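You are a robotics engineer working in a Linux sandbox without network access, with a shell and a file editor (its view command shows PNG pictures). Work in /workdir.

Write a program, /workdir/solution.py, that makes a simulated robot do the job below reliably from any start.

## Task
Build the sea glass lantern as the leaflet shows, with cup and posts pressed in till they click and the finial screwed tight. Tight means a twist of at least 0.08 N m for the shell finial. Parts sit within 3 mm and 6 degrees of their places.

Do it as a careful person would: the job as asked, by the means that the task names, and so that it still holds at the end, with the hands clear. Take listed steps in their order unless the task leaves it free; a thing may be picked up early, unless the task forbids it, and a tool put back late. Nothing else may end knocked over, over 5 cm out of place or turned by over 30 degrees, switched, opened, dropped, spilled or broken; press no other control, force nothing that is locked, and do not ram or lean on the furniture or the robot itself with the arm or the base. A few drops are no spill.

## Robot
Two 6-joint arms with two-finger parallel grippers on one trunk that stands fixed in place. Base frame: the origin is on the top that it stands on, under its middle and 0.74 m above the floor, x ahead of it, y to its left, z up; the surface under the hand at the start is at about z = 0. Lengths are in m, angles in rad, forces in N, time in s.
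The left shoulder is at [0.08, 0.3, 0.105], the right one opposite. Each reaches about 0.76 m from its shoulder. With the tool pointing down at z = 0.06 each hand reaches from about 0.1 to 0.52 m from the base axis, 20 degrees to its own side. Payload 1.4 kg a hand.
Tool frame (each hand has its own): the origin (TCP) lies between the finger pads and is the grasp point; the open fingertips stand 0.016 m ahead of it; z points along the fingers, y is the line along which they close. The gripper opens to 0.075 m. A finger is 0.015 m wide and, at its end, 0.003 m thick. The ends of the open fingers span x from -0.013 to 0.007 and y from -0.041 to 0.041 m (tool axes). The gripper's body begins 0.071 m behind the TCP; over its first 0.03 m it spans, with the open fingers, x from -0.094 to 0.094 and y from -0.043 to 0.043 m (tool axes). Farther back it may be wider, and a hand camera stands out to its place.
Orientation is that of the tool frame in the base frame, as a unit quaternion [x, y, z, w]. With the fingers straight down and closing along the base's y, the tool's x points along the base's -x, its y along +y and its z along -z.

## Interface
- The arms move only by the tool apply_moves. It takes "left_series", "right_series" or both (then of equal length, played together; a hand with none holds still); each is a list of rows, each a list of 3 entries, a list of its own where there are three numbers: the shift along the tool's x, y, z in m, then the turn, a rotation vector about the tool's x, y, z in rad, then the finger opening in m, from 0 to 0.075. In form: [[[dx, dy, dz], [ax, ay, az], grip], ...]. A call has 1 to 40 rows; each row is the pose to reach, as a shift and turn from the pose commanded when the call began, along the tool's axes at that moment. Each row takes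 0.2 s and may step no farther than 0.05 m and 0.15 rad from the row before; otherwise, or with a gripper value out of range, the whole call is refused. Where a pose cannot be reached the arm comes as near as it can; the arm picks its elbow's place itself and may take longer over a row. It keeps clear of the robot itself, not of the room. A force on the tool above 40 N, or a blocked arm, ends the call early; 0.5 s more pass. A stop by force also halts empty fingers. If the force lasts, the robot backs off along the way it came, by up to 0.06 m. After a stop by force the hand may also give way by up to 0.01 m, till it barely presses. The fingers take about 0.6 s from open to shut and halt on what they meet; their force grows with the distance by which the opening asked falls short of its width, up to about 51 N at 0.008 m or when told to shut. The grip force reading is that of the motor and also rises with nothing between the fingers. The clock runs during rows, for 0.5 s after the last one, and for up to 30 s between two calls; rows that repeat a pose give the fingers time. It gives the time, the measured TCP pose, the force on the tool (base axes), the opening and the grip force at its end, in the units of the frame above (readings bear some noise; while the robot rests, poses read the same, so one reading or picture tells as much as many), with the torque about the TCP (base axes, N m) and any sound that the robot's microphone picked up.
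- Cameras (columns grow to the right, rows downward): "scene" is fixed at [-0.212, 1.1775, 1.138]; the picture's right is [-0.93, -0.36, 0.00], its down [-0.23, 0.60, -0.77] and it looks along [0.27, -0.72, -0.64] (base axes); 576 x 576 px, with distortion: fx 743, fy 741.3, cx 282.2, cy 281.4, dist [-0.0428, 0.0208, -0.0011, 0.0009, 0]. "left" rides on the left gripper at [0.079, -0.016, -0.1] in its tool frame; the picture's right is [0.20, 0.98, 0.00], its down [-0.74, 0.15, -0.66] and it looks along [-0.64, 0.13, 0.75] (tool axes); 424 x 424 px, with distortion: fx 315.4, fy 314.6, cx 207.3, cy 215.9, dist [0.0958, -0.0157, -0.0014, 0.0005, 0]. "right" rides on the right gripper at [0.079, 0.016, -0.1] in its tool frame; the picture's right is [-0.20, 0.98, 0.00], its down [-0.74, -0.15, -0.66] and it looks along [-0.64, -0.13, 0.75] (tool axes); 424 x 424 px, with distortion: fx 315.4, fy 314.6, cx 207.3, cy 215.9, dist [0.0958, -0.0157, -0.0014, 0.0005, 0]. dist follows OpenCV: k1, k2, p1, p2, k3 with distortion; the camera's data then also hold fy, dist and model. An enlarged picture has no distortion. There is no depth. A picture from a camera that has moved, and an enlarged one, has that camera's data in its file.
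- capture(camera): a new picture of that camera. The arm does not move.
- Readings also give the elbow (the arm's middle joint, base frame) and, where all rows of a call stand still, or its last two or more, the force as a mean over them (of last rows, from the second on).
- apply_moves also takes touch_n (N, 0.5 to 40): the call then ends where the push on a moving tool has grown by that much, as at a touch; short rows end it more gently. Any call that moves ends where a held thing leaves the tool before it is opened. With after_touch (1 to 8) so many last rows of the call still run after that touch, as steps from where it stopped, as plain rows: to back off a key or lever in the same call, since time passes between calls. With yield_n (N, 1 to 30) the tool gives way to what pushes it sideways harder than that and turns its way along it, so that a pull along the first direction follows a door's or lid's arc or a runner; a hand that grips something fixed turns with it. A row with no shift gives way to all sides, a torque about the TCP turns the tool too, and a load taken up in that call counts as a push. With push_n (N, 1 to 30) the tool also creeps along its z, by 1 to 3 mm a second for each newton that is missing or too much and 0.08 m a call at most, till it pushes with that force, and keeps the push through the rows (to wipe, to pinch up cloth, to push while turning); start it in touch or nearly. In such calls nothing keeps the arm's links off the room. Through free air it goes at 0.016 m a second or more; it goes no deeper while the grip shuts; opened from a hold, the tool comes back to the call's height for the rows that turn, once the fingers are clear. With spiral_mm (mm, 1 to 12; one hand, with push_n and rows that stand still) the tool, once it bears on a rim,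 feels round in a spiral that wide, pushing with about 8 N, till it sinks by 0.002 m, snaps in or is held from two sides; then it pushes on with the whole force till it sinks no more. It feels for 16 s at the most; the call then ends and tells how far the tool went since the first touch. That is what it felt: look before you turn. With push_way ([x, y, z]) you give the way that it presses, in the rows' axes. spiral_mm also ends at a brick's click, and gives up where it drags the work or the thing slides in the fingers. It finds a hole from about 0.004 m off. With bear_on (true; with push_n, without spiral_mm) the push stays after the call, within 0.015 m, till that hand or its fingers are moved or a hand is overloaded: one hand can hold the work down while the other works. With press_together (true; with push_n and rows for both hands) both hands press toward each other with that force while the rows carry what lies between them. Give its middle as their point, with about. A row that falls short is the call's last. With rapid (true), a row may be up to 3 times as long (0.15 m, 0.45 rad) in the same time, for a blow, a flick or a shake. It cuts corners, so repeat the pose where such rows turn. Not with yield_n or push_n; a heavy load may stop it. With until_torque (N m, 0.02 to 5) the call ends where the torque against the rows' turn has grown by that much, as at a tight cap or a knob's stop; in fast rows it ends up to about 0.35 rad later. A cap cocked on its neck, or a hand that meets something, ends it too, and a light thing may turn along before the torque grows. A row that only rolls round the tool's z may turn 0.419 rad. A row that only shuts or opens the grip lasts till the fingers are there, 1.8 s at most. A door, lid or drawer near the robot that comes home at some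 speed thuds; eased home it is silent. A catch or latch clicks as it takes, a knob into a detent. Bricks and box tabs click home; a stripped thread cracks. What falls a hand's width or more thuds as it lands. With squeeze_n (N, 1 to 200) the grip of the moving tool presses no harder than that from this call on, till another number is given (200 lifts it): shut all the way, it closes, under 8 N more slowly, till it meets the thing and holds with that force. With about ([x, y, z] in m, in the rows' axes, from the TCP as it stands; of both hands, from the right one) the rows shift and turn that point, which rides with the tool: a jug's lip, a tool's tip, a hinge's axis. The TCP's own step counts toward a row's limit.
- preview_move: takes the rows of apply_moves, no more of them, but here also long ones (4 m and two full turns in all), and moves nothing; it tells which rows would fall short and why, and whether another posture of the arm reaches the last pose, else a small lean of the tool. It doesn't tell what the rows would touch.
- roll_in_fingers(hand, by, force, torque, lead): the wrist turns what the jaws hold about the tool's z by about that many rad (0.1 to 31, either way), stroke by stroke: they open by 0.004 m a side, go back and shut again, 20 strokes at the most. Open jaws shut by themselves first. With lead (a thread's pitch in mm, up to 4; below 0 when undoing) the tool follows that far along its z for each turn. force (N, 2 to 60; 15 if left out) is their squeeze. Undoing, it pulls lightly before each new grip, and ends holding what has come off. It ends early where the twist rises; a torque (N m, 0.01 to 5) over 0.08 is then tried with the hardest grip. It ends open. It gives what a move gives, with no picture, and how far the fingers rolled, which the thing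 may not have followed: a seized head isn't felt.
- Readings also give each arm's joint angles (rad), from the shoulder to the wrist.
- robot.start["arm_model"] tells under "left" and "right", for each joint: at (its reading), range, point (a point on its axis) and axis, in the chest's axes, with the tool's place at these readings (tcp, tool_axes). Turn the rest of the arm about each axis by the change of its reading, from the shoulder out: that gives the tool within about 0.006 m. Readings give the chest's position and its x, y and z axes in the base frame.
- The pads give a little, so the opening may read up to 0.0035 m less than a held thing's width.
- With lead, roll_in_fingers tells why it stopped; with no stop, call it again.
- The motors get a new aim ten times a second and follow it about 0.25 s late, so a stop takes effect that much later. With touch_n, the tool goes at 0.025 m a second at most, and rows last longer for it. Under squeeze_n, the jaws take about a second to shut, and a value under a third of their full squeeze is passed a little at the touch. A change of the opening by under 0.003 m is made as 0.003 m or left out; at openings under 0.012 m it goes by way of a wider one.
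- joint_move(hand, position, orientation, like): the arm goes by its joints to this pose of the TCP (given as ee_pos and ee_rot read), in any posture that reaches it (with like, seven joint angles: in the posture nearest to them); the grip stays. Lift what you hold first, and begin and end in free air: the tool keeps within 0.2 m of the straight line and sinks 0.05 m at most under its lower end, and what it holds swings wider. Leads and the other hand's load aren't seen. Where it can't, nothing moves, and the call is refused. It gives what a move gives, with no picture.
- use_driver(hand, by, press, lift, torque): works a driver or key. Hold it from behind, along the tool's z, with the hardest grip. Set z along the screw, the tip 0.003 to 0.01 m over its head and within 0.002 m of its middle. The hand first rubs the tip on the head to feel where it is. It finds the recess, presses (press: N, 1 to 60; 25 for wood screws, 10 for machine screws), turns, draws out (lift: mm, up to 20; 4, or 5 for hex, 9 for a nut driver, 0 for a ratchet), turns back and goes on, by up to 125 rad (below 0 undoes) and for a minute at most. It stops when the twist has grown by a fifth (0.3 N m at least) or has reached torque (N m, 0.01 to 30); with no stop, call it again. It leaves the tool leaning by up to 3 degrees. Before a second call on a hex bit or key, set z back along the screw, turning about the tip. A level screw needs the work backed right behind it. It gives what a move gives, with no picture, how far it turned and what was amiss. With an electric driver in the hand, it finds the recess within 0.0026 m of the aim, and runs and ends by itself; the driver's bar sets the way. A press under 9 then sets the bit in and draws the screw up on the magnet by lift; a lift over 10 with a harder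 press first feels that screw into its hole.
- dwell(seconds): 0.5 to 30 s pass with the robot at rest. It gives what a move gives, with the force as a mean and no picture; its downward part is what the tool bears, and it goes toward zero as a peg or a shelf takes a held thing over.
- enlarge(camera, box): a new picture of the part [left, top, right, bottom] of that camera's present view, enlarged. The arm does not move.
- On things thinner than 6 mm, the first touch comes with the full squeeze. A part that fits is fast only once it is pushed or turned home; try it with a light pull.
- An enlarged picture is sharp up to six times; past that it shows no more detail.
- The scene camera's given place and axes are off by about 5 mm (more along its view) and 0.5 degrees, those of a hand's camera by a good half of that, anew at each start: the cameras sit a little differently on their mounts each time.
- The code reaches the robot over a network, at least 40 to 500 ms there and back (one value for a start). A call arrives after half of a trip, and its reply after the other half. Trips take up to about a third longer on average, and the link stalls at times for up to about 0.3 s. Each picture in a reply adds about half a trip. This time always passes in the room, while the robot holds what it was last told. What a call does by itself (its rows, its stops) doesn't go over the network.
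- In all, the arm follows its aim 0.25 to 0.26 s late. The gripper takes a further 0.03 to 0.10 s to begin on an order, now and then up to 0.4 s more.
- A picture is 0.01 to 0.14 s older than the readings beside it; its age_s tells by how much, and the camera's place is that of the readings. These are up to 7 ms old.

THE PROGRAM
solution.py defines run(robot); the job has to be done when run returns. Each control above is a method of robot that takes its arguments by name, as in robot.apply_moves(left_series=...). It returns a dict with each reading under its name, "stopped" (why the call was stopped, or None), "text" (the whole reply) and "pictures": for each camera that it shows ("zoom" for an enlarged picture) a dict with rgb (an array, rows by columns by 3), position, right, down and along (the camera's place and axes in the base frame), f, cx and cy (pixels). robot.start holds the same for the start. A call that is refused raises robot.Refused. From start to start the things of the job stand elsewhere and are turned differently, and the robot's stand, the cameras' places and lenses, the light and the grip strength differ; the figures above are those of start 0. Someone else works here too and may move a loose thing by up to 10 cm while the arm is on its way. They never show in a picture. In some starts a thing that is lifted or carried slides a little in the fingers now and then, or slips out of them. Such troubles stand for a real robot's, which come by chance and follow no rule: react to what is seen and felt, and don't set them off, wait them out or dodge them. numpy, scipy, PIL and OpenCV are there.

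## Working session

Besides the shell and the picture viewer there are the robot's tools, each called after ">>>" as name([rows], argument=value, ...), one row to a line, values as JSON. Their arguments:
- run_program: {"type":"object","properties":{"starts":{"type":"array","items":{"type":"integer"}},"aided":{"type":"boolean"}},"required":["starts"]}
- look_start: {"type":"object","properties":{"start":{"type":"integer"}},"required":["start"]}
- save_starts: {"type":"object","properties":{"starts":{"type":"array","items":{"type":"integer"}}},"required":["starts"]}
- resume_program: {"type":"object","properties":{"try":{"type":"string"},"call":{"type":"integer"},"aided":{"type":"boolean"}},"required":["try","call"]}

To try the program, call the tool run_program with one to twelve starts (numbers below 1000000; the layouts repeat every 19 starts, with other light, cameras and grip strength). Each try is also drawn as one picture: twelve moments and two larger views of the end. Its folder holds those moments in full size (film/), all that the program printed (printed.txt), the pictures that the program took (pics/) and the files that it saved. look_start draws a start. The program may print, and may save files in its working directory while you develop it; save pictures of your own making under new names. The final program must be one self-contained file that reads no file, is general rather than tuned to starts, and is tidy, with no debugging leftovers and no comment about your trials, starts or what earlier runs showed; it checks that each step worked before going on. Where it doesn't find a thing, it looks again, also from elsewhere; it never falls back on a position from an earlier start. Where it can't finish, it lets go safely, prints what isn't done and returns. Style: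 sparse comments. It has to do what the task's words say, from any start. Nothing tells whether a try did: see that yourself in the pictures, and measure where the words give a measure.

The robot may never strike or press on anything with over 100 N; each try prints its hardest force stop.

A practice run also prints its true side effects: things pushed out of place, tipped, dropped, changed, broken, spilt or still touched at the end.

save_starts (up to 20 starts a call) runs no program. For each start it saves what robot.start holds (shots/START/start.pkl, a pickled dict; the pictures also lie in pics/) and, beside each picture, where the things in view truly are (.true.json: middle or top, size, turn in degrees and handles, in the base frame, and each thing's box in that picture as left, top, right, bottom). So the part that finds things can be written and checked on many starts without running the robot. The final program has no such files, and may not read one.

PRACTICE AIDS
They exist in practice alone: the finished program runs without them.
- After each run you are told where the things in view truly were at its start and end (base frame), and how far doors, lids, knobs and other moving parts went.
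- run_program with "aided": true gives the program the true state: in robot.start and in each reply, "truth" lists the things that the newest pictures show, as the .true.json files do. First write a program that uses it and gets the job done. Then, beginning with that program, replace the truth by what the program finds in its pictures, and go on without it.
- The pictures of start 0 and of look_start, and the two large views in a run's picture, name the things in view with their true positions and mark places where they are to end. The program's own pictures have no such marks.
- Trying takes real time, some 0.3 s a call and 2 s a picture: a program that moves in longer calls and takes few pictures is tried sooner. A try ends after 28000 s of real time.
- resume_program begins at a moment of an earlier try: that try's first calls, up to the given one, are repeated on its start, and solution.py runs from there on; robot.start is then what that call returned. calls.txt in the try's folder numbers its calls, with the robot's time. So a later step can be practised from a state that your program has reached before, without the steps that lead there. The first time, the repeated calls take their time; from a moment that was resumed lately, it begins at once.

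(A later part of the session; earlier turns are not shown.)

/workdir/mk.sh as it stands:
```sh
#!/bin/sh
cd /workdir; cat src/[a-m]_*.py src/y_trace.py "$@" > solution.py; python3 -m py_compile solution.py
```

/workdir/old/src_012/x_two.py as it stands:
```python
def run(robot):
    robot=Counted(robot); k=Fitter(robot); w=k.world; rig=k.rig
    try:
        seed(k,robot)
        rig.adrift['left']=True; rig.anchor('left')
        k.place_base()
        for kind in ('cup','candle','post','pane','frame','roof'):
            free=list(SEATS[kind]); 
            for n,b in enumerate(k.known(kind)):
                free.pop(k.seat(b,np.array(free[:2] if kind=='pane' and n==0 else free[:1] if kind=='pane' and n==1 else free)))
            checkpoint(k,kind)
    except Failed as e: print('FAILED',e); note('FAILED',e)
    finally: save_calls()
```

```bash
cd /workdir && cat src/e_plan.py src/f_rig.py
```

```text
# ---------------------------------------------------------------- keeping clear

FRONT_WALL = 0.72
FAR = 0.05
JOINT_COST = np.array([1.5, 1.5, 1.2, 0.8, 0.7, 0.5])


class Failed(Exception):
    """A step could not be done."""


class NoWay(Failed):
    """An arm cannot get where it should."""


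class Astray(Failed):
    """A thing is not where it was thought to be."""

    def __init__(self, body):
        super().__init__(f'the {body} was not where it should be')
        self.body = body


def other(hand):
    return HANDS[hand == 'left']


def home(hand):
    return AS_READ[hand].solve(pose(FOOT[hand] + (0.2, 0, 0.27), down_tool(0, 0.75)))


def line(A, B, count):
    step = difference(B, A)
    return np.array([nudged(A, step * share) for share in np.linspace(0, 1, count)])


def joint_line(a, b, gap=0.05):
    return np.linspace(a, b, int(np.abs((b - a) * JOINT_COST).max() / gap) + 2)


class Room:
    """All that one hand, with what it holds, has to keep clear of."""

    def __init__(self, world, hand, gap=None, skip=(), balls=None):
        self.arm, self.wall = world.arm(hand), world.wall
        self.gap = world.gap[hand] if gap is None else gap
        held = [body for body in world.children(hand) if body not in skip]
        self.load = np.vstack([np.zeros((0, 3))] + [apply(world.local(body), body.shape.skin[:120]) for body in held])
        self.things = [(body.shape, inverse(world.pose(body))) for body in world.things()
                       if body not in skip and body.parent != hand]
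        balls = world.balls(other(hand)) if balls is None else balls
        self.balls = np.vstack([POLE, np.reshape(balls, (-1, 4)) + (0, 0, 0, 0.012)] + [np.r_[FOOT[h] + 0.03 * UP, 0.06] for h in HANDS])
        self.tree = cKDTree(self.balls[:, :3])

    def clearance(self, q):
        """For each posture, the least distance to anything, up to FAR."""
        q = np.reshape(q, (-1, 6))
        points, radii = arm_balls(self.arm, q, self.gap)
        upper_arm = points[:, :UPPER_ARM_BALLS]
        points = np.concatenate([points[:, UPPER_ARM_BALLS - 2:], apply(self.arm.forward(q), self.load)], 1)
        radii = np.r_[(radii + np.clip(0.25 * (radii - 0.012), 0, 0.008))[UPPER_ARM_BALLS - 2:], np.zeros(len(self.load))]
        gaps = np.minimum(np.minimum(points[..., 2] + 0.003, FRONT_WALL - points[..., 0]), points[..., 1] - self.wall)
        for shape, back in self.things:
            near = np.linalg.norm(points - apply(inverse(back), shape.middle), axis=-1) < shape.radius + radii + FAR
            if near.any():
                gaps[near] = np.minimum(gaps[near], shape.distance(apply(back, points[near])))
        distances, nearest = self.tree.query(points, 4, distance_upper_bound=0.15)
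        gaps = np.minimum(gaps, (distances - np.r_[self.balls[:, 3], 0][nearest]).min(-1)) - radii
        hand_part = slice(HAND_BALLS - UPPER_ARM_BALLS + 2, None)
        own = np.linalg.norm(points[:, hand_part, None] - upper_arm[:, None, :-1], axis=-1).min(-1) - 0.045 - radii[hand_part]
        return np.minimum(np.minimum(gaps.min(1), own.min(1)), FAR)

    def path(self, start, goal, margin=0.02):
        """Corners of a free way through joint space."""
        ends = np.minimum(self.clearance([start, goal]) - 0.003, margin)

        def free(a, b):
            qs = joint_line(a, b)
            need = np.full(len(qs), margin)
            for end, least in zip((start, goal), ends):
                need = np.minimum(need, least + 0.06 * np.abs((qs - end) * JOINT_COST).max(1))
            return all((self.clearance(qs[k::3]) >= need[k::3]).all() for k in range(min(3, len(qs))))

        random = np.random.default_rng(1)
        nodes, verdicts = np.array([start, goal]), {}
        for scatter in (0, 0.001, 0.15, 0.3, 0.5, 0.8):
            if scatter:
                extra = start + (goal - start) * random.choice([0, 0.5, 1], (60, 1)) + random.normal(0, scatter, (60, 6)) / JOINT_COST
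                extra[:, 1] -= scatter * random.uniform(0, 2, 60)
                if scatter < 0.1:
                    extra = np.array([start + (goal - start) * share - (0, rise, 0, 0, 0, 0) for share in (0, 0.5, 1) for rise in (0.1, 0.2, 0.35, 0.6)])
                extra = np.clip(extra, self.arm.low + 0.1, self.arm.high - 0.1)
                extra = extra[self.arm.reach(self.arm.forward(extra))[1] > 0]
                nodes = np.vstack([nodes, extra[self.clearance(extra) > margin + 0.005][:25]])
            costs = np.linalg.norm((nodes[:, None] - nodes) * JOINT_COST, axis=2) + 0.15
            for _ in range(40):
                for (i, j), verdict in verdicts.items():
                    costs[i, j] = costs[j, i] = costs[i, j] if verdict else 0
                before = dijkstra(costs, indices=1, return_predecessors=True)[1]
                if before[0] < 0:
                    break
                way = [0]
                while way[-1] != 1:
                    way.append(before[way[-1]])
                for step in zip(way, way[1:]):
                    if step not in verdicts:
                        verdicts[step] = free(*nodes[list(step)])
                    if not verdicts[step]:
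                        break
                else:
                    return nodes[way]
        if margin > 0.012:
            return self.path(start, goal, 0.012)
        raise NoWay(f'the {self.arm.hand} arm found no free way')


# ---------------------------------------------------------------- where to look from

def looking_along(direction, roll):
    z = unit(direction)
    x = unit(np.cross((0.01, 1.0, 0.02), z))
    return np.stack([x, np.cross(z, x), z], -1) @ axis_turn(2, roll)


def vantages(world, hand, target, distances, heights, random, count=4000):
    """Postures and camera places from which the target shows in the part of the picture that the fingers leave free."""
    azimuth, height = random.uniform(-math.pi, math.pi, count), random.uniform(*heights, count) * DEGREE
    away = np.c_[np.cos(azimuth) * np.cos(height), np.sin(azimuth) * np.cos(height), np.sin(height)]
    ray = np.c_[random.uniform(-0.2, 0.2, count), random.uniform(-0.42, -0.25, count), np.ones(count)]
    R = looking_along(-away, random.uniform(-math.pi, math.pi, count)) @ np.swapaxes(looking_along(ray, 0.0), 1, 2)
    eyes = target + away * random.uniform(*distances, (count, 1))
    q, room = world.arm(hand).reach(pose(eyes, R) @ inverse(world.local(world.cameras[hand])))
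    return q[room > 0.06], eyes[room > 0.06]


# ---------------------------------------------------------------- grasps

STANDOFF = 0.065
Grasp = collections.namedtuple('Grasp', 'hand tool opening goal postures')


def pinch(heading, tilt, point, tips=None):
    """A tool pose at a point; with tips, at the height where the fingers' lowest corner lies at that level."""
    z = point[2] if tips is None else tips + 0.016 * math.cos(tilt) + 0.007 * abs(math.sin(tilt))
    return pose((point[0], point[1], z), down_tool(heading, tilt))


def crosswise(height, depths, headings=24):
    """Grasps across a thing's axis from all sides, with the fingertips that far past it."""
    return [(pinch(h, t, (0, 0, height)) @ flat_pose(0, 0, depth - 0.016, flip), 0.5 * abs(t - 1.0) + 60 * (depths[0] - depth))
            for h in np.arange(headings) * 2 * math.pi / headings for t in np.arange(20, 161, 5) * DEGREE
            for depth in depths for flip in (0, math.pi)]


def grasps_of(kind):
    """Tool poses in the thing's frame, each with what it costs."""
    sides, around = np.arange(4) * math.pi / 2, np.arange(24) * math.pi / 12
    tilts = np.arange(0, 46, 5) * DEGREE
    if kind == 'post':
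        return [(pinch(h, t, (0, 0, z)), t + 8 * abs(z - 0.097)) for h in sides for t in tilts for z in (0.097, 0.085)]
    if kind == 'pane':
        return [(pinch(h, t, (0.03 * max(t - 0.45, 0) * math.cos(h), 0, z)), 0.5 * t + 8 * abs(z - 0.08)) for h in sides[::2]
                for t in tilts + 0.1 for z in (0.087, 0.08, 0.073) if t < 0.7 + 20 * (z - 0.073)]
    if kind == 'frame':
        return [(flat_pose(0, 0, 0, side) @ pinch(h, t, (0, 0.0501), 0.001), t) for side in sides for h in sides[::2] for t in tilts]
    if kind == 'base':
        return [(flat_pose(0, 0, 0, side) @ pinch(h, 0, (x - 0.003 * math.cos(h), 0.0643), 0.019), 0) for side in sides for h in sides[::2] for x in (-PITCH, PITCH)]
    if kind == 'roof':
        return [(pinch(h, t, (-0.01 * math.sin(t) * math.cos(h), -0.01 * math.sin(t) * math.sin(h)), 0.032), t) for h in sides for t in tilts]
    if kind == 'finial':
        return crosswise(0.017, (0.008, 0.004))
    tips = {'cup': 0.005, 'candle': 0.019}[kind]
    return [(pinch(h, t, (-0.007 * math.sin(t) * math.cos(h), -0.007 * math.sin(t) * math.sin(h)), tips), t) for h in around for t in tilts]


# Width between the fingers, opening on the way, squeeze, the lift that frees it, and the height over its seat where it enters.
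Handling = collections.namedtuple('Handling', 'width opening squeeze lift entry')
HANDLING = {'base': Handling(0.0115, 0.026, 200, 0.0, 0.0), 'cup': Handling(0.047, 0.072, 40, 0.03, 0.007),
            'candle': Handling(0.04, 0.068, 18, 0.03, 0.013), 'post': Handling(0.02, 0.036, 200, 0.032, 0.014),
            'pane': Handling(0.003, 0.02, 200, 0.03, 0.11), 'frame': Handling(0.022, 0.042, 200, 0.03, 0.01),
            'roof': Handling(0.034, 0.058, 200, 0.03, 0.008), 'finial': Handling(0.028, 0.042, 25, 0.03, 0.008)}
GRASPS = {kind: [np.array(column) for column in zip(*grasps_of(kind))] for kind in HANDLING}
HOVER = 0.018


def backed_off(T, by=STANDOFF):
    return T @ pose((0, 0, -by))


def variants(shape, T):
    """The poses in which a shape looks the same as in T."""
    return T[..., None, :, :] @ pose(R=axis_turn(2, np.arange(0, 2 * math.pi - 0.01, shape.period or math.pi / 12)))


def stations(T, rise):
    """Tool poses at a grasp or release: backed off, there, and lifted."""
    return np.stack([backed_off(T), T, shifted(T, rise * UP)], -3)


def comfort(q, room):
    """The cost of postures: near limits, or with a wrist that is turned far."""
    wrist = 0.2 * q[..., 1, 4] ** 4 + 0.05 * q[..., 1, 5] ** 2
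    stretch = 0.4 * np.maximum(q[..., 1, 1] - 0.6, 0)
    return np.where(room.min(-1) > 0, 3 * np.maximum(0.12 - room.min(-1), 0) + wrist + stretch, np.inf)


def rated(arm, tools, handling, rise):
    """Postures for the stations of tool poses, and their cost; it has no end where the hand would meet the table."""
    corners = np.array([(0.0, handling.opening / 2, 0.016), (-0.094, 0.043, -0.06), (0.1, 0.02, -0.09)])
    above = apply(tools, np.vstack([corners, corners * (1, -1, 1)]))[..., 2].min(-1) > 0.001
    q, cost = np.zeros(above.shape + (3, 6)), np.full(above.shape, np.inf)
    q[above], room = arm.reach(stations(tools[above], rise))
    cost[above] = comfort(q[above], room)
    return q, cost


def ease(world, kind, start, goals):
    """For each row of goals, the least cost of taking a thing from start to one of them, judged by reach alone."""
    handling, (tools, costs) = HANDLING[kind], GRASPS[kind]
    least = np.full(goals.shape[:-3], np.inf)
    for arm in map(world.arm, HANDS):
        cost = costs + rated(arm, start @ tools, handling, handling.lift)[1]
        good = np.argsort(cost)[:min(32, np.isfinite(cost).sum())]
        if len(good):
            cost = cost[good] + rated(arm, goals[..., None, :, :] @ tools[good], handling, handling.entry + HOVER)[1]
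            least = np.minimum(least, cost.min((-1, -2)))
    return least


def plan_grasp(world, body, goals, start=None, hover=None):
    """The best way to take the body from where it is and to leave it at one of the goals, or None."""
    handling, held = HANDLING[body.kind], body.parent in HANDS and start is None
    start = world.pose(body) if start is None else start
    tools, costs = (inverse(world.local(body))[None], 0) if held else GRASPS[body.kind]
    options, found = [], {}
    for hand in [body.parent] if held else HANDS:
        picks, cost = rated(world.arm(hand), start @ tools, handling, handling.lift)
        cost = np.zeros(1) if held else costs + cost
        good = np.flatnonzero(np.isfinite(cost))
        places, more = rated(world.arm(hand), goals @ tools[good, None], handling, handling.entry + HOVER if hover is None else hover)
        cost = cost[good, None] + more
        options += [(cost[i, j], hand, good[i], j, picks[good[i]], places[i, j]) for i, j in np.argwhere(np.isfinite(cost))]
    rooms = {hand: Room(world, hand, handling.opening, [body], ()) for hand in HANDS}

    def tightness(key, hand, q):
        if key not in found:
            clear = rooms[hand].clearance(np.vstack([np.linspace(q[0], q[1], 4), q[2]])).min()
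            found[key] = np.inf if clear < (0.0015 if body.kind != 'base' else -0.009) else 60 * max(0.006 - clear, 0)
        return found[key]

    best, best_cost = None, np.inf
    for cost, hand, i, j, pick, place in sorted(options, key=lambda option: option[0]):
        if cost >= best_cost or len(found) > 600:
            break
        cost += 0 if held else tightness((hand, i), hand, pick)
        cost += tightness((hand, i, j), hand, place) if cost < best_cost else 0
        if cost < best_cost:
            best, best_cost = Grasp(hand, tools[i], handling.opening, j, place if held else pick), cost
    return best


# ---------------------------------------------------------------- driving the robot

OPEN = 0.075
STIFFNESS = np.array([80.0, 80.0, 80.0, 10.0, 10.0, 10.0])
FRICTION_LAG = np.array([0.0045, 0.007, 0.008, 0.0065, 0.0065, 0.0055])


class Rig:
    """Moves the arms in true joint angles and keeps the world up to date."""

    def __init__(self, robot):
        self.robot, self.world, self.reply = robot, World(robot.start), robot.start
        self.aim = dict(self.world.q)
        self.grip = {hand: OPEN for hand in HANDS}
        self.bias = {hand: np.zeros(6) for hand in HANDS}
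        self.lenses = {camera: Picture(camera, data) for camera, data in robot.start['pictures'].items()}
        self.heard, self.adrift = [], {hand: False for hand in HANDS}

    def send(self, hand, aims, grips=None, **options):
        """Command these joint readings, a row each. Gives why the call was stopped, or None."""
        arm, grips = AS_READ[hand], [self.grip[hand]] * len(aims) if grips is None else grips
        rows, last = [], self.aim[hand]
        for aim, grip in zip(aims, grips):
            step = difference(arm.forward(aim), arm.forward(last))
            parts = int(max(np.linalg.norm(step[:3]) / 0.042, np.linalg.norm(step[3:]) / 0.13)) + 1
            rows += [(part, grip) for part in np.linspace(last, aim, parts + 1)[1:]]
            last = aim
        for first in range(0, len(rows), 40):
            chunk = rows[first:first + 40]
            steps = inverse(arm.forward(self.aim[hand])) @ arm.forward([aim for aim, _ in chunk])
            series = [[T[:3, 3].tolist(), turn_vector(T[:3, :3]).tolist(), float(grip)] for T, (_, grip) in zip(steps, chunk)]
            self.reply = self.robot.apply_moves(**{hand + '_series': series}, **options)
            cut = self.reply['stopped'] or ('out of reach' if 'out of reach' in self.reply['text'] else None)
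            q = joint_reading(self.reply, hand)
            way = [aim - chunk[-1][0] + q for aim, _ in chunk] if len(chunk) > 6 and not cut else ()
            self.world.note_joints(hand, q, way)
            self.world.gap = {h: self.reply[h + '_finger_gap'] for h in HANDS}
            self.aim[hand], self.grip[hand] = q if cut else chunk[-1][0], chunk[-1][1]
            self.heard += [word for word in ('click', 'snap', 'thud', 'crack') if word in self.reply['text']]
            self.adrift[hand] = self.adrift[hand] or cut == 'out of reach'
            trace_call(self, hand, cut, options)  # DEBUG
            for body in self.world.children(hand):
                if self.grip[hand] == 0 and self.world.gap[hand] < max(HANDLING[body.kind].width - 0.007, 0.0008):
                    raise Astray(body)
            if cut:
                return cut
        return None

    def follow(self, hand, path, pace=1.0, **options):
        """Go smoothly along true joint angles, leading each joint by the lag that its friction causes."""
        path = np.asarray(path) - self.world.joint_errors(hand, path)
        path = np.vstack([self.world.q[hand]] + [joint_line(a, b)[1:] for a, b in zip([self.world.q[hand], *path], path)])
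        tools = AS_READ[hand].forward(path)
        turns = np.linalg.norm(np.diff(tools[:, :3, :3], axis=0), axis=(1, 2)) / math.sqrt(2)
        lengths = np.max([np.linalg.norm(np.diff(tools[:, :3, 3], axis=0), axis=1) / 0.04, turns / 0.12,
                          np.abs(np.diff(path, axis=0)).max(1) / 0.15], 0) / pace
        reached = np.r_[0, np.cumsum(lengths + 1e-9)]
        speeds = np.arange(1, int(reached[-1]) + 4)
        speeds = np.minimum(np.minimum(speeds, speeds[::-1]), 3.0)
        rows = np.array([np.interp(np.cumsum(speeds) / speeds.sum() * reached[-1], reached, joint) for joint in path.T]).T
        lead, aims = self.aim[hand] - self.world.q[hand] - self.bias[hand], []
        for before, row in zip([path[0], *rows], rows):
            lead = np.clip(lead + 4 * (row - before), -FRICTION_LAG, FRICTION_LAG)
            aims.append(row + lead * (1 + PLAY / FRICTION_LAG) + self.bias[hand])
        cut = self.send(hand, aims + aims[-1:], **options)
        if not cut and reached[-1] * pace > 3:
            self.bias[hand] += 0.25 * np.clip(self.aim[hand] - self.world.q[hand] - lead - self.bias[hand], -0.008, 0.008)
        return cut

    def travel(self, hand, q, pace=1.0, skip=()):
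        """Go to a posture by a free way."""
        path = Room(self.world, hand, skip=skip).path(self.world.joints(hand), q)
        cut = self.follow(hand, path[1:], pace)
        if self.adrift[hand] and not cut:
            self.anchor(hand)
        return cut

    def anchor(self, hand):
        """After a row fell short the commanded pose is unknown; a move by the joints sets it again."""
        T, angles = AS_READ[hand].forward(self.aim[hand]), self.reply[hand + '_joint angles']
        try:
            self.reply = self.robot.joint_move(hand=hand, position=T[:3, 3].tolist(), like=angles,
                                               orientation=Rotation.from_matrix(T[:3, :3]).as_quat().tolist())
        except self.robot.Refused:
            return
        self.adrift[hand] = False
        self.world.note_joints(hand, joint_reading(self.reply, hand))
        note('   anchored', (self.aim[hand] - self.world.q[hand]) * 1000)  # DEBUG

    def slide(self, hand, T, pace=0.4, **options):
        """Move the tool in a straight line."""
        here = self.world.pose(hand)
        step = difference(T, here)
        count = int(max(np.linalg.norm(step[:3]) / 0.01, np.linalg.norm(step[3:]) / 0.05)) + 2
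        return self.follow(hand, self.world.arm(hand).solve(line(here, T, count)[1:]), pace, **options)

    def creep(self, hand, T):
        """A short move by the readings. A joint that goes on the same way keeps the lead that it has."""
        world = self.world
        miss = world.arm(hand).solve(T) - world.joints(hand)
        way = np.sign(miss)
        lead = np.clip((self.aim[hand] - world.q[hand] - self.bias[hand]) * way, FRICTION_LAG, 3 * FRICTION_LAG)
        aim = world.q[hand] + miss + way * (lead + PLAY) + world.play[hand] + self.bias[hand]
        aim = np.where(np.abs(miss) > 0.0012, aim, self.aim[hand])
        return self.send(hand, [(aim + self.aim[hand]) / 2, aim, aim])

    def nudge(self, hand, T, centre=(0, 0, 0), within=0.0006, tries=3):
        """Correct small misses of the tool pose; they count at the centre, given in the tool's frame."""
        for _ in range(tries):
            if np.linalg.norm((apply(T, centre) - apply(self.world.pose(hand), centre)) * (1, 1, 0.3)) > within:
                self.creep(hand, T)

    def lean(self, hand, rest, point, start, end):
        """From the aim rest, push straight down at a point with a force that goes from start to end."""
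        give = -self.world.arm(hand).jacobian(self.world.joints(hand), point)[2] / STIFFNESS
        forces = np.r_[np.linspace(start, end, int(abs(end - start) / 4) + 2)[1:], end]
        return self.send(hand, rest + give * forces[:, None])

    def set_grip(self, hand, opening, **options):
        self.send(hand, [self.aim[hand]] * 2, [opening] * 2, **options)
        return self.world.gap[hand]

    def picture(self, camera, points=None, margin=0.01):
        """A new picture: the whole view, or an enlargement that just holds the points."""
        lens, data = self.lenses[camera], None
        if points is not None:
            eye = self.world.pose(self.world.cameras[camera])
            pixels = np.clip(lens.pixels(eye, points), 0, lens.size - 1)
            pad = margin * lens.f / np.linalg.norm(np.mean(points, 0) - eye[:3, 3])
            half = max(np.ptp(pixels, axis=0).max() / 2 + pad, lens.size[0] / 12)
            if half < 0.42 * lens.size[0]:
                middle = np.clip((pixels.min(0) + pixels.max(0)) / 2, half, lens.size - half)
                data = self.robot.enlarge(camera=camera, box=np.r_[middle - half, middle + half].tolist())['pictures']['zoom']
        if data is None:
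            data = self.robot.capture(camera=camera)['pictures'][camera]
        picture = Picture(camera, data)
        trace_picture(self, picture, data)  # DEBUG
        return picture
```

```bash
cd /workdir && cat src/h_work.py src/i_build.py
```

```text
# ---------------------------------------------------------------- handling things

LANDMARKS = ('base', 'roof', 'frame', 'pane block', 'post block')
BUMPED = spread(0.008, 0, 0, 5)
SLIDING = np.array([0.0015, 0.0002, 0.0015, 0.005, 0.04, 0.005])
SET_DOWN = spread(0.003, 0.0003, 0.3, 3)


def rests_of(kind):
    """The poses in which a thing can rest on the table."""
    lying = {'post': 0.01, 'candle': 0.02, 'finial': 0.014}
    middle = SHAPES[kind].middle[2]
    return [np.eye(4)] + ([pose((-middle, 0, lying[kind]), axis_turn(1, math.pi / 2))] if kind in lying else [])


class Worker:
    """Looks at things, takes them and sets them down."""

    def __init__(self, robot):
        self.rig = Rig(robot)
        self.world, self.random = self.rig.world, np.random.default_rng(0)

    def known(self, kind):
        return [body for body in self.world.things() if body.kind == kind]

    def corners(self, bodies):
        return np.vstack([apply(self.world.pose(body), body.shape.corners) for body in bodies])

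    def see(self, picture, bodies, least=0.7, fewest=25):
        """Fit a group of bodies to a picture; one that stands on the table may have been shifted a little."""
        world, root = self.world, bodies[0]
        seen = observe(world, picture, bodies, least, fewest)
        if seen is not None:  # DEBUG
            note('   see', picture.number, picture.camera, '%s %.2f n%d s%.0f' % world.last, 'OK' if seen else 'NO')  # DEBUG
        if seen is False and root.parent is None:
            P = world.P.copy()
            world.doubt(root, BUMPED, flat_pose(*world.pose(root)[:3, 3]))
            seen = bool(observe(world, picture, bodies, 0.83, 110))
            world.P = world.P if seen else P
            note('   again', '%s %.2f n%d s%.0f' % world.last, seen)  # DEBUG
        return seen

    def see_landmarks(self, picture):
        for kind in LANDMARKS:
            for body in self.known(kind):
                if body.parent is None:
                    self.see(picture, self.world.family(body), 0.8, 110)

    def look(self, camera, *groups, points=None, margin=0.012):
        """Take a picture of groups of bodies and fit each group in turn."""
        points = self.corners(sum(groups, [])) if points is None else points
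        picture = self.rig.picture(camera, points, margin)
        seen = [self.see(picture, group) for group in groups]
        sketch(self.world, picture, text=str(seen))  # DEBUG
        return seen

    def group_of(self, body):
        return self.world.family(body.parent if isinstance(body.parent, Body) else body)

    def in_view(self, camera, points, but):
        eye, lens = self.world.pose(self.world.cameras[camera]), self.rig.lenses[camera]
        ahead = apply(inverse(eye), points)[:, 2] > 0.05
        return (ahead & lens.shows(lens.pixels(eye, points), 10) & ~self.world.hidden(points, camera, eye[:3, 3], but)).mean()

    def park(self, hand):
        self.rig.travel(hand, home(hand))

    def swept(self, hand, postures):
        """Balls that fill the arm in all these postures."""
        balls, radii = arm_balls(self.world.arm(hand), np.asarray(postures), OPEN)
        balls = np.c_[balls.reshape(-1, 3), np.tile(radii, len(balls))]
        return balls[balls[:, 3] > 0.005]

    def make_way(self, hand, postures):
        """Send the other arm home if it is near these postures."""
        room = Room(self.world, other(hand), skip=self.world.things(), balls=self.swept(hand, postures))
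        if room.clearance(self.world.joints(other(hand)))[0] < 0.015:
            self.park(other(hand))

    def go(self, hand, q, later=()):
        self.make_way(hand, [q, *later])
        try:
            cut = self.rig.travel(hand, q)
        except NoWay:
            self.park(other(hand))
            cut = self.rig.travel(hand, q)
        if cut:
            raise Failed(f'the {hand} arm was stopped on its way')

    def watch(self, hand, points, cost, distances=(0.2, 0.36), heights=(15, 70), balls=None, but=()):
        """Bring a camera to a place that shows the points well; cost rates postures and places."""
        world = self.world
        q, eyes = vantages(world, hand, np.mean(points, 0), distances, heights, self.random)
        costs = cost(q, eyes) + 0.1 * np.linalg.norm((q - world.joints(hand)) * JOINT_COST, axis=1)
        order = np.argsort(costs)[:200]
        order = order[Room(world, hand, balls=balls).clearance(q[order]) > 0.025][:30] if len(order) else order
        hidden = [world.hidden(points, hand, eyes[k], but, [other(hand)]).mean() for k in order]
        for k in order[np.argsort(costs[order] + 3 * np.array(hidden))][:3]:
            try:
                return not self.rig.travel(hand, q[k])
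            except NoWay:
                continue
        return False

    def calibrate(self, hand, views):
        """Look at the large things from widely different postures, which shows the arm's errors."""
        world, visited = self.world, [self.world.joints(hand)]
        for k in range(views):
            near = sorted((body for kind in LANDMARKS[:3] for body in self.known(kind)),
                          key=lambda body: (body.kind != 'base', np.linalg.norm(world.pose(body)[:3, 3] - FOOT[hand])))
            body = near[k % 3 == 2 and len(near) > 1]

            def sameness(q, eyes):
                return 2 * np.linalg.norm(eyes - world.pose(body)[:3, 3], axis=1) - np.linalg.norm(q[:, None] - visited, axis=2).min(1)

            if self.watch(hand, self.corners([body]), sameness, (0.22, 0.42), (30, 85), but=[body]):
                visited.append(world.joints(hand))
                before = world.pose(hand)  # DEBUG
                picture = self.rig.picture(hand)
                self.see_landmarks(picture)
                note('calibrate', hand, difference(world.pose(hand), before) * 1000)  # DEBUG
                sketch(world, picture)  # DEBUG

    def take(self, body, grasp):
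        """Go to the body, look again, grip it and lift it."""
        world, rig, hand, handling = self.world, self.rig, grasp.hand, HANDLING[body.kind]
        note('take', body, hand, 'tilt %.0f' % (tilt_of(world.pose(body) @ grasp.tool @ pose(R=DOWN)) / DEGREE), grasp.postures[1])  # DEBUG
        rig.grip[hand] = grasp.opening
        self.go(hand, grasp.postures[0], grasp.postures)
        if not self.look(hand, self.group_of(body), points=self.corners([body]), margin=0.03)[0]:
            raise Astray(body)
        rig.slide(hand, backed_off(world.pose(body) @ grasp.tool, 0.03))
        self.look(hand, self.group_of(body), points=self.corners([body]), margin=0.02)
        rig.slide(hand, world.pose(body) @ grasp.tool, 0.3)
        rig.nudge(hand, world.pose(body) @ grasp.tool, within=0.0009, tries=2)
        miss = difference(inverse(grasp.tool) @ inverse(world.pose(body)) @ world.pose(hand), np.eye(4))
        gap = rig.set_grip(hand, 0.0, squeeze_n=handling.squeeze)
        note('   miss', miss * 1000, 'gap %.1f' % (gap * 1000), rig.reply[hand + '_grasp_force'])  # DEBUG
        if not max(handling.width - 0.005, 0.001) < gap < handling.width + 0.005:
            self.withdraw(hand, grasp.opening)
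            raise Astray(body)
        local = inverse(grasp.tool @ nudged(np.eye(4), miss * (1, 0, 1, 0, 1, 0)))
        world.put(body, local, np.array([0.0012, 0.0005, 0.0012, 0.012, 0.03, 0.012]), hand, np.eye(4))
        if handling.lift:
            rig.slide(hand, shifted(world.pose(hand), handling.lift * UP), 0.25)

    def withdraw(self, hand, opening):
        self.rig.set_grip(hand, opening)
        self.rig.slide(hand, backed_off(self.world.pose(hand)))

    def release(self, body, parent, local, sigmas):
        hand = body.parent
        self.world.put(body, local, sigmas, parent, flat_pose(*local[:3, 3]))
        self.withdraw(hand, HANDLING[body.kind].opening)

    def free_spots(self, body):
        """Poses at which the body could rest on the table, clear of all else, the nearest first."""
        world, here = self.world, self.world.pose(body)[:3, 3] * (1, 1, 0)
        spots = np.vstack([apply(world.pose(body), body.shape.middle) * (1, 1, 0),
                           list(itertools.product(np.arange(0.14, 0.46, 0.04), np.arange(-0.38, 0.39, 0.04), [0]))])
        gaps = np.min([thing.shape.distance(apply(inverse(world.pose(thing)), spots + 0.01 * UP))
                       for thing in world.things() if thing is not body]
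                      + [np.linalg.norm(spots - FOOT[hand], axis=1) - 0.12 for hand in HANDS], 0)
        spots = spots[gaps > body.shape.radius + 0.02]
        chosen = []
        for spot in spots[np.argsort(np.linalg.norm(spots - here, axis=1))]:
            if all(np.linalg.norm(spot - taken) > 0.11 for taken in chosen):
                chosen.append(spot)
        return np.array([flat_pose(*spot, yaw) @ rest for spot in chosen[:6] for rest in rests_of(body.kind)
                         for yaw in np.arange(8) * math.pi / 4]).reshape(-1, 4, 4)

    def set_down(self, body, rest):
        """Put a held body on the table."""
        world, rig, hand = self.world, self.rig, body.parent
        tool = rest @ inverse(world.local(body))
        self.go(hand, world.arm(hand).solve(shifted(tool, 0.03 * UP)))
        world.doubt(body, SLIDING, np.eye(4))
        self.look(hand, [body])
        tool = rest @ inverse(world.local(body))
        rig.slide(hand, shifted(tool, 0.003 * UP), 0.25)
        rig.creep(hand, shifted(tool, -0.002 * UP))
        self.release(body, None, rest, SET_DOWN)
        if not self.look(hand, [body], margin=0.03)[0]:
            raise Astray(body)

    def relay(self, body, goals):
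        """Lay the body down anew, in a pose from which it can be taken to one of the goals."""
        world, rests = self.world, self.free_spots(body)
        first = ease(world, body.kind, world.pose(body), variants(body.shape, rests))
        costs = np.array([cost + ease(world, body.kind, rest, goals) if cost < np.inf else cost for cost, rest in zip(first, rests)])
        costs += np.linalg.norm(rests[:, :2, 3] - world.pose(body)[:2, 3], axis=1)
        for k in np.argsort(costs)[:min(12, np.isfinite(costs).sum())]:
            options = variants(body.shape, rests[k])
            grasp = plan_grasp(world, body, goals, start=rests[k]) and plan_grasp(world, body, options)
            if grasp:
                note('relay', body, rests[k][:3, 3], rests[k][:3, 2])  # DEBUG
                if body.parent not in HANDS:
                    self.take(body, grasp)
                return self.set_down(body, options[grasp.goal])
        raise Failed(f'no arm can take the {body} to its place')


# ---------------------------------------------------------------- putting parts in their places

# For each kind, the part that bears it and its places on that part.
SEATS = {'cup': ('base', flat_pose(0, 0, BASE_TOP)[None]), 'candle': ('cup', flat_pose(0, 0, CUP_FLOOR)[None]),
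         'post': ('base', pose(square(PITCH, SOCKET_FLOOR))),
         'pane': ('base', np.array([flat_pose(0, 0, 0, k * math.pi / 2) @ flat_pose(0, PITCH, BASE_TOP) for k in (0, 2, 1, 3)])),
         'frame': ('base', flat_pose(0, 0, SOCKET_FLOOR + POST_SHOULDER)[None]), 'roof': ('frame', flat_pose(0, 0, 0.004)[None]),
         'finial': ('roof', flat_pose(0, 0, ROOF_TOP)[None])}
Seat = collections.namedtuple('Seat', 'host local')
CLICKING = ('cup', 'post')


def seats_on_base(kind):
    host, seats = SEATS[kind]
    return seats if host == 'base' else seats_on_base(host)[0] @ seats


class Fitter(Worker):
    """Puts parts on the base."""

    @property
    def base(self):
        return self.known('base')[0]

    def stands(self):
        """Poses for the base from which the arms reach all seats, the best first."""
        world, now = self.world, self.world.pose(self.base)
        steps = [(0.0, 0.0)] + [r * p[:2] for r in (0.022, 0.045, 0.07, 0.1) for p in circle(1, 0, 12)]
        stands, costs = [now], [-0.25]
        for step, slack in itertools.product(steps, (-0.15, 0, 0.15)):
            x, y = now[:2, 3] + step
            by = wrap(math.atan2(y - FOOT['right'][1], x - FOOT['right'][0]) + math.pi / 4 + slack - yaw_of(now), math.pi / 2)
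            stands.append(flat_pose(x, y, 0, yaw_of(now) + by))
            costs.append(0.3 * abs(by) + 4 * np.linalg.norm(step))
        stands, costs = np.array(stands), np.array(costs)
        for kind in ('post', 'pane', 'frame', 'roof'):
            some = self.known(kind)[::3]
            for body in some:
                goals = variants(body.shape, stands[:, None] @ seats_on_base(kind))
                costs += ease(world, kind, world.pose(body), goals).max(1) / len(some)
        rest = [body for body in world.things() if body not in world.family(self.base) and body.parent is None]
        around = np.vstack([apply(world.pose(body), body.shape.skin) for body in rest] + [POLE[:1, :3] + circle(0.065, 0)]
                           + [FOOT[hand] + rectangle(x, 0.04, 0) for hand in HANDS for x in (0.03, 0.05)]) * (1, 1, 0) + 0.012 * UP
        for k in np.flatnonzero(np.isfinite(costs))[1:]:
            gaps = self.base.shape.distance(apply(inverse(line(now, stands[k], 8)), around)).min(1)
            costs[k] += np.inf if gaps[1:].min() < min(0.008, gaps[0]) else 20 * max(0.035 - gaps[-1], 0)
        return [stands[k] for k in np.argsort(costs) if np.isfinite(costs[k])]

    def place_base(self):
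        """Slide and turn the base till all its seats are in good reach."""
        world, rig, base = self.world, self.rig, self.base
        for _ in range(4):
            now = world.pose(base)
            for stand in self.stands()[:10]:
                if np.allclose(stand, now):
                    return
                grasp = plan_grasp(world, base, stand[None], hover=0.0)
                if grasp:
                    break
            else:
                raise Failed('there is no place for the base from which its seats are in reach')
            note('base from', now[:2, 3] * 1000, 'by', difference(stand, now) * 1000)  # DEBUG
            self.take(base, grasp)
            hand, grip, arm = grasp.hand, inverse(world.local(base)), world.arm(grasp.hand)
            rig.follow(hand, arm.solve(line(world.pose(base), shifted(stand, world.pose(base)[2, 3] * UP), 12)[1:] @ grip), 0.25)
            lag = np.clip(arm.solve(stand @ grip) - world.joints(hand), -0.06, 0.06)
            rig.send(hand, np.linspace(rig.aim[hand], rig.aim[hand] + lag, 5)[1:])
            rig.send(hand, np.linspace(rig.aim[hand], world.q[hand], 4)[1:])
            T = world.pose(base)
            self.release(base, None, flat_pose(*T[:2, 3], 0, yaw_of(T)), spread(0.006, 0.0002, 0.1, 5))
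            if not self.look(hand, world.family(base))[0]:
                raise Astray(base)
            note('base missed by', difference(world.pose(base), stand) * 1000)  # DEBUG

    def place(self, seat):
        return self.world.pose(seat.host) @ seat.local

    def offset(self, body, seat):
        return difference(self.world.pose(body), self.place(seat))

    def over(self, body, seat, rise):
        """The tool pose that holds the body that far above its seat."""
        return shifted(self.place(seat), rise * UP) @ inverse(self.world.local(body))

    def meeting(self, body, seat):
        """Points on the foot of a held body, and where they are to enter."""
        foot = body.shape.corners[body.shape.corners[:, 2] < 0.012]
        mouth = shifted(self.place(seat), HANDLING[body.kind].entry * UP)
        return np.vstack([apply(self.world.pose(body), foot), apply(mouth, foot)])

    def sight_in(self, body, seat, margin=0.025):
        """Look at a held body together with its seat, with every camera that has them in view."""
        world, hand, points = self.world, body.parent, self.meeting(body, seat)
        for camera in (hand, 'scene', other(hand)):
            if camera == hand or self.in_view(camera, points, [body, seat.host]) > 0.5:
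                seen = self.look(camera, world.family(self.base), [body], points=points, margin=margin if camera == hand else 0.03)
                note('   sight', camera, seen, self.offset(body, seat) * 1000, '+-%.2f' % (1000 * world.doubt_between(body, seat.host, points.mean(0))[0]))  # DEBUG
                if camera == hand and not seen[1]:
                    raise Astray(body)

    def call_observer(self, body, seat):
        """Bring the other hand's camera to where it looks across the direction that is most in doubt."""
        world, hand, points = self.world, body.parent, self.meeting(body, seat)
        middle = points.mean(0)
        doubtful = world.doubt_between(body, seat.host, middle)[1]
        tools = [self.over(body, seat, 0), backed_off(self.over(body, seat, 0)), world.pose(hand)]

        def cost(q, eyes):
            return 2 * (unit(eyes - middle) @ doubtful) ** 2 + 3 * np.linalg.norm(eyes - middle, axis=1)

        self.watch(other(hand), points, cost, (0.16, 0.4), (15, 55), self.swept(hand, world.arm(hand).solve(np.array(tools))), [body, seat.host])

    def enter(self, body, seat):
        """Lower a held body from above its seat till it has slipped in."""
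        world, rig, hand, entry = self.world, self.rig, body.parent, HANDLING[body.kind].entry
        depth = 0.022 if body.kind == 'pane' else entry
        self.sight_in(body, seat, 0.1)
        for attempt in range(7):
            stray = np.r_[self.random.normal(0, 0.0003 * max(attempt - 1, 0), 2), 0]
            if attempt in (1, 4):
                self.call_observer(body, seat)
            rig.slide(hand, self.over(body, seat, entry + 0.007), 0.2)
            rig.creep(hand, shifted(self.over(body, seat, entry + 0.004), stray))
            self.sight_in(body, seat)
            rig.nudge(hand, shifted(self.over(body, seat, entry + 0.002), stray), world.local(body)[:3, 3])
            note('   before', attempt, self.offset(body, seat) * 1000)  # DEBUG
            for rise in np.linspace(entry - 0.002, entry - depth, int(depth / 0.006) + 2):
                rig.creep(hand, shifted(self.over(body, seat, rise), stray))
                note('   down to %.1f' % (rise * 1000), self.offset(body, seat) * 1000, rig.reply[hand + '_force'])  # DEBUG
                if self.offset(body, seat)[2] > rise + 0.005:
                    break
            if self.offset(body, seat)[2] < entry - 0.55 * depth:
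                return
            rig.slide(hand, self.over(body, seat, entry + 0.01), 0.2)
            world.doubt(body, SLIDING, np.eye(4))
        raise Failed(f'the {body} would not go into its place')

    def press(self, body, seat):
        """Press a held body home, a little harder each time. True if it clicked."""
        rig, hand = self.rig, body.parent
        rest, force = rig.aim[hand], 0
        for more in (10, 17, 24, 31):
            if not {'click', 'snap'} & set(rig.heard):
                rig.lean(hand, rest, self.world.pose(body)[:3, 3], force, more)
                force = more
                note('   press', force, self.offset(body, seat) * 1000, rig.reply[hand + '_force'], rig.heard)  # DEBUG
        rig.lean(hand, rest, self.world.pose(body)[:3, 3], force, 0)
        return bool({'click', 'snap'} & set(rig.heard))

    def fetch(self, body, places):
        """Take a part and hold it above one of the places on its host. Gives that seat and which place it is."""
        world, host = self.world, self.known(SEATS[body.kind][0])[0]
        options = variants(body.shape, places).reshape(-1, 4, 4)
        grasp = plan_grasp(world, body, world.pose(host) @ options)
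        if not grasp:
            self.relay(body, world.pose(host) @ options)
            grasp = plan_grasp(world, body, world.pose(host) @ options)
        if not grasp:
            raise Failed(f'no arm can take the {body} to its place')
        hand, seat = grasp.hand, Seat(host, options[grasp.goal])
        if body.parent not in HANDS:
            self.take(body, grasp)
        hover = world.arm(hand).solve(self.over(body, seat, HANDLING[body.kind].entry + HOVER))
        note('   hover', hover, 'tilt %.0f' % (tilt_of(world.arm(hand).forward(hover) @ pose(R=DOWN)) / DEGREE))  # DEBUG
        self.go(hand, hover)
        world.doubt(body, SLIDING, np.eye(4))
        return seat, grasp.goal * len(places) // len(options)

    def seat(self, body, places):
        """Fetch a part and put it in one of the places. Gives which."""
        world, rig, base = self.world, self.rig, self.base
        seat, which = self.fetch(body, places)
        hand = body.parent
        rig.heard.clear()
        self.enter(body, seat)
        if body.kind == 'pane':
            for rise in np.linspace(self.offset(body, seat)[2], 0, 5)[1:]:
                rig.slide(hand, self.over(body, seat, rise), 0.2)
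                note('   down to %.1f' % (rise * 1000), self.offset(body, seat) * 1000, rig.reply[hand + '_force'])  # DEBUG
        rig.creep(hand, self.over(body, seat, -0.002))
        if body.kind in CLICKING:
            self.press(body, seat)
        note('   seated', self.offset(body, seat) * 1000, rig.reply[hand + '_force'])  # DEBUG
        self.release(body, base, inverse(world.pose(base)) @ self.place(seat), spread(0.001, 0.002, 1.5, 2))
        for camera in (hand, 'scene'):
            self.look(camera, world.family(base), points=self.corners([body]), margin=0.025)
        note('   verify', self.offset(body, seat) * 1000)  # DEBUG
        trace_truth(self, body)  # DEBUG
        return which
```

```bash
cd /workdir && cat src/y_trace.py src/x_seed.py src/x_two.py lib.py sv.py t_calls.py
```

```text
import pickle, time
LOG = open('log.txt', 'w', buffering=1)
PICS = []
T0 = time.time()
np.set_printoptions(precision=2, suppress=True, linewidth=200)


def note(*words):
    print('%4d' % (time.time() - T0), *words, file=LOG)


CALLS = []


def trace_call(rig, hand, cut, options):
    r = rig.reply
    CALLS.append(dict(hand=hand, aim=rig.aim[hand], q=rig.world.q[hand], F=r[hand + '_force'], M=r[hand + '_ft_torque'], gap=r[hand + '_finger_gap'],
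                      text=r['text'], clock=r['clock'], truth=r.get('truth'), options=options))
    odd = [l for l in r['text'].split('\n') if l and not l.startswith(('left_', 'right_', 'clock', 'chest', 'truth', 'Moved', 'Done', 'left joints', 'right joints'))]
    if cut or any(w in r['text'] for w in ('click', 'thud', 'crack', 'sound', 'heard')):
        note('   call', len(CALLS), hand, 'CUT' if cut else '', cut, ' / '.join(odd)[:300])


def trace_picture(rig, picture, data):
    picture.number = len(PICS)
    PICS.append(None)


def sketch(world, picture, bodies=None, text=''):
    im = picture.rgb[..., ::-1].copy()
    bodies = world.things() if bodies is None else bodies
    for x in Sight(world, picture, bodies, 5).pixels if bodies else ():
        cv2.circle(im, (int(round(x[0] * 16)), int(round(x[1] * 16))), 10, (0, 0, 255), -1, cv2.LINE_AA, 4)
    cv2.putText(im, '%d %s %s' % (picture.number, picture.camera[0], text), (3, 14), 0, 0.5, (0, 255, 255), 1)
    cv2.imwrite('s%03d.jpg' % picture.number, im, [cv2.IMWRITE_JPEG_QUALITY, 88])


def save_calls():
    pickle.dump(CALLS, open('calls.pkl', 'wb'))


KIND = {'lantern base': 'base', 'corner post': 'post', 'sea glass pane': 'pane', 'top frame': 'frame', 'lantern roof': 'roof', 'candle cup': 'cup',
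        'votive candle': 'candle', 'shell finial': 'finial', 'post block': 'post block', 'pane block': 'pane block'}


class Counted:
    def __init__(self, robot):
        self.robot, self.start, self.Refused, self.calls, self.truth = robot, robot.start, robot.Refused, 0, None

    def __getattr__(self, name):
        def call(**kw):
            self.calls += 1
            r = getattr(self.robot, name)(**kw)
            self.truth = r.get('truth') or self.truth
            return r
        return call


def trace_truth(worker, body):
    truth = getattr(worker.rig.robot, 'truth', None)
    if truth:
        p = worker.world.pose(body)[:3, 3]
        t = min((t for t in truth if KIND.get(t['name']) == body.kind), key=lambda t: np.linalg.norm(t['centre'][:2] - p[:2]), default=None)
        note('   truth', t and (t['centre'], t['foot_top_z'], t['yaw'], t['tilt']), 'mine', p * 1000)


class Saver(pickle.Pickler):
    def persistent_id(self, thing):
        if isinstance(thing, type) and globals().get(thing.__name__) is thing:
            return 'class', thing.__name__
        if isinstance(thing, Shape):
            return 'shape', next(k for k, s in SHAPES.items() if s is thing)
        if isinstance(thing, Counted):
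            return 'robot', ''


def restore(path, robot):
    class Loader(pickle.Unpickler):
        def persistent_load(self, key):
            return {'class': globals(), 'shape': SHAPES, 'robot': {'': robot}}[key[0]][key[1]]
    worker, calls, pictures = Loader(open(path, 'rb')).load()
    if robot:
        robot.calls = calls
    return worker


def checkpoint(worker, name):
    Saver(open(f'ck_{name}.pkl', 'wb')).dump((worker, worker.rig.robot.calls, len(PICS)))
    note('CHECKPOINT', name, 'call', worker.rig.robot.calls)
def true_pose(t):
    if t['name']=='shell finial' and t['tilt']>45: return pose(t['centre'],axis_turn(2,np.radians(t['yaw']+270))@axis_turn(0,np.pi/2))@pose((0,0,-.022))
    return flat_pose(*t['centre'][:2],t['foot_top_z'][0],np.radians(t['yaw']))
def seed(k,robot):
    w=k.world; rig=k.rig
    for h in HANDS:
        rig.slide(h,shifted(w.pose(h),[-0.04,0,0.035]))
        rig.follow(h,[home(h)])
    truth=list(robot.start['truth'])+list(robot.capture(camera='scene')['truth'])
    for t in truth:
        kind=KIND.get(t['name'])
        if kind in(None,'post','pane') or k.known(kind): continue
        b=w.add(kind); T=true_pose(t); w.put(b,T,spread(.004,.0002,.1,1.5),about=flat_pose(*T[:3,3]))
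        if kind in RACKS:
            for L in RACKS[kind][1]: w.put(w.add(RACKS[kind][0]),L,spread(.0003,.0002,.2,.3),b)
    L=[t['centre'] for t in truth if 'leaflet' in t['name']]+[(0.615,-0.045)]; note('leaflet',L)
    w.put(w.add('leaflet'),flat_pose(*L[0][:2]),spread(.05,0,0,10))
    w.wall=min(L[0][1]-0.5,-0.5)
    for h in HANDS: k.calibrate(h,6); k.park(h)
def run(robot):
    robot=Counted(robot); k=Fitter(robot); w=k.world; rig=k.rig
    try:
        seed(k,robot)
        k.place_base()
        for kind in ('cup','candle','post','pane','frame','roof'):
            free=list(SEATS[kind][1]); 
            for n,b in enumerate(k.known(kind)):
                free.pop(k.seat(b,np.array(free[:2] if kind=='pane' and n==0 else free[:1] if kind=='pane' and n==1 else free)))
            checkpoint(k,kind)
        b=k.known('finial')[0]; k.last=k.fetch(b,SEATS['finial'][1])[0]; k.sight_in(b,k.last); checkpoint(k,'hover')
    except Failed as e: print('FAILED',e); note('FAILED',e); checkpoint(k,'failed')
    finally: save_calls()
import pickle,sys,time,glob,os,re
def load(*names):
    for f in names: exec(compile(open(f'/workdir/src/{f}.py').read(),f,'exec'),globals())
load(*[os.path.basename(f)[:-3] for f in sorted(glob.glob('/workdir/src/[a-m]_*.py'))])
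np.set_printoptions(precision=4,suppress=True,linewidth=170)
from mont import mont
KIND={'lantern base':'base','corner post':'post','sea glass pane':'pane','top frame':'frame','lantern roof':'roof','candle cup':'cup','votive candle':'candle','shell finial':'finial','post block':'post block','pane block':'pane block'}
def true_pose(t):
    if t['name']=='shell finial' and t['tilt']>45: return pose(t['centre'],axis_turn(2,np.radians(t['yaw']+270))@axis_turn(0,np.pi/2))@pose((0,0,-.022))
    return flat_pose(*t['centre'][:2],t['foot_top_z'][0],np.radians(t['yaw']))
def draw(world,pic,bodies=None,color=(0,0,255),text=''):
    im=pic.rgb[...,::-1].copy()
    for x in Sight(world,pic,bodies or world.things(),4).pixels: cv2.circle(im,(int(round(x[0]*16)),int(round(x[1]*16))),10,color,-1,cv2.LINE_AA,4)
    cv2.putText(im,text,(3,14),0,0.5,(0,255,255),1)
    return im
def truth_world(s):
    import json
    st=pickle.load(open(f'/workdir/shots/{s}/start.pkl','rb')); w=World(st); seen=set()
    for c in ('scene','left','right'):
        for t in json.load(open(f'/workdir/shots/{s}/pics/000_{c}.true.json'))['things']:
            kind=KIND.get(t['name'])
            if kind in(None,'post','pane') or kind in seen: continue
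            seen.add(kind); b=w.add(kind); w.put(b,true_pose(t),spread(.001,.0002,.1,1))
            if kind in RACKS:
                for L in RACKS[kind][1]: w.put(w.add(RACKS[kind][0]),L,spread(.0003,.0002,.2,.3),b)
    w.put(w.add('leaflet'),flat_pose(0.61,-0.045),spread(.05,0,0,10))
    for h in HANDS: w.q[h]=home(h)
    w.wall=-0.55
    return w
def of(w,kind): return [b for b in w.things() if b.kind==kind]
def run_pictures(run):
    """Yields (number, camera, data, readings {hand:(q,gap)}) for the pictures of a run."""
    import json
    run=glob.glob('/workdir/runs/'+run)[0]
    C=pickle.load(open(run+'/calls.pkl','rb')); fs=sorted(glob.glob(run+'/pics/*.json'))
    fs=[f for f in fs if not os.path.basename(f).startswith('000') and 'true' not in f]
    k=-1; n=0; state={}
    for l in open(run+'/calls.txt'):
        l=l.split()
        if l[3]=='apply_moves': k+=1; state[C[k]['hand']]=(C[k]['q'],C[k]['gap'])
        elif l[3] in('capture','enlarge'):
            d=json.load(open(fs[n])); d['rgb']=cv2.imread(fs[n][:-4]+'png')[...,::-1].copy(); n+=1
            cam='scene' if d['position'][2]>0.7 else min(state,key=lambda h:np.linalg.norm(apply(AS_READ[h].forward(state[h][0]),(0.079,0,-0.1))-d['position']))
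            yield n-1,cam,d,dict(state)
def checkpoint_of(run,name):
    g=globals()
    if 'restore' not in g:
        exec(open('/workdir/src/y_trace.py').read().replace("open('log.txt', 'w', buffering=1)","sys.stdout").replace('np.set_printoptions','dict'),g)
    return restore(glob.glob('/workdir/runs/'+run)[0]+f'/ck_{name}.pkl',None)
import sys,glob
from mont import mont
run=glob.glob('runs/'+sys.argv[1])[0]
idx=[]
for a in sys.argv[4:]:
    if '-' in a: x,y=a.split('-'); idx+=range(int(x),int(y)+1)
    else: idx.append(int(a))
import cv2,os
mont([cv2.imread(f'{run}/s{i:03d}.jpg') for i in idx if os.path.exists(f'{run}/s{i:03d}.jpg')],'pics/v.png',int(sys.argv[2]),int(sys.argv[3]))
import sys
exec(open('lib.py').read())
np.set_printoptions(precision=1,suppress=True,linewidth=170)
C=pickle.load(open(glob.glob('runs/'+sys.argv[1])[0]+'/calls.pkl','rb'))
for i in range(int(sys.argv[2]),min(int(sys.argv[3])+1,len(C)+1)):
    c=C[i-1]; h=c['hand']; T=AS_READ[h].forward(c['q'])
    print(i,h[0],'t%.0f'%c['clock'],T[:3,3]*1000,'lag',difference(AS_READ[h].forward(c['aim']),T)*1000,'F',np.array(c['F']),'M',np.array(c['M'])*10,'gap %.1f'%(c['gap']*1000),c['options'] or '')
```

```bash
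cd /workdir && ./mk.sh src/x_seed.py src/x_two.py
```

```text
(no output)
```

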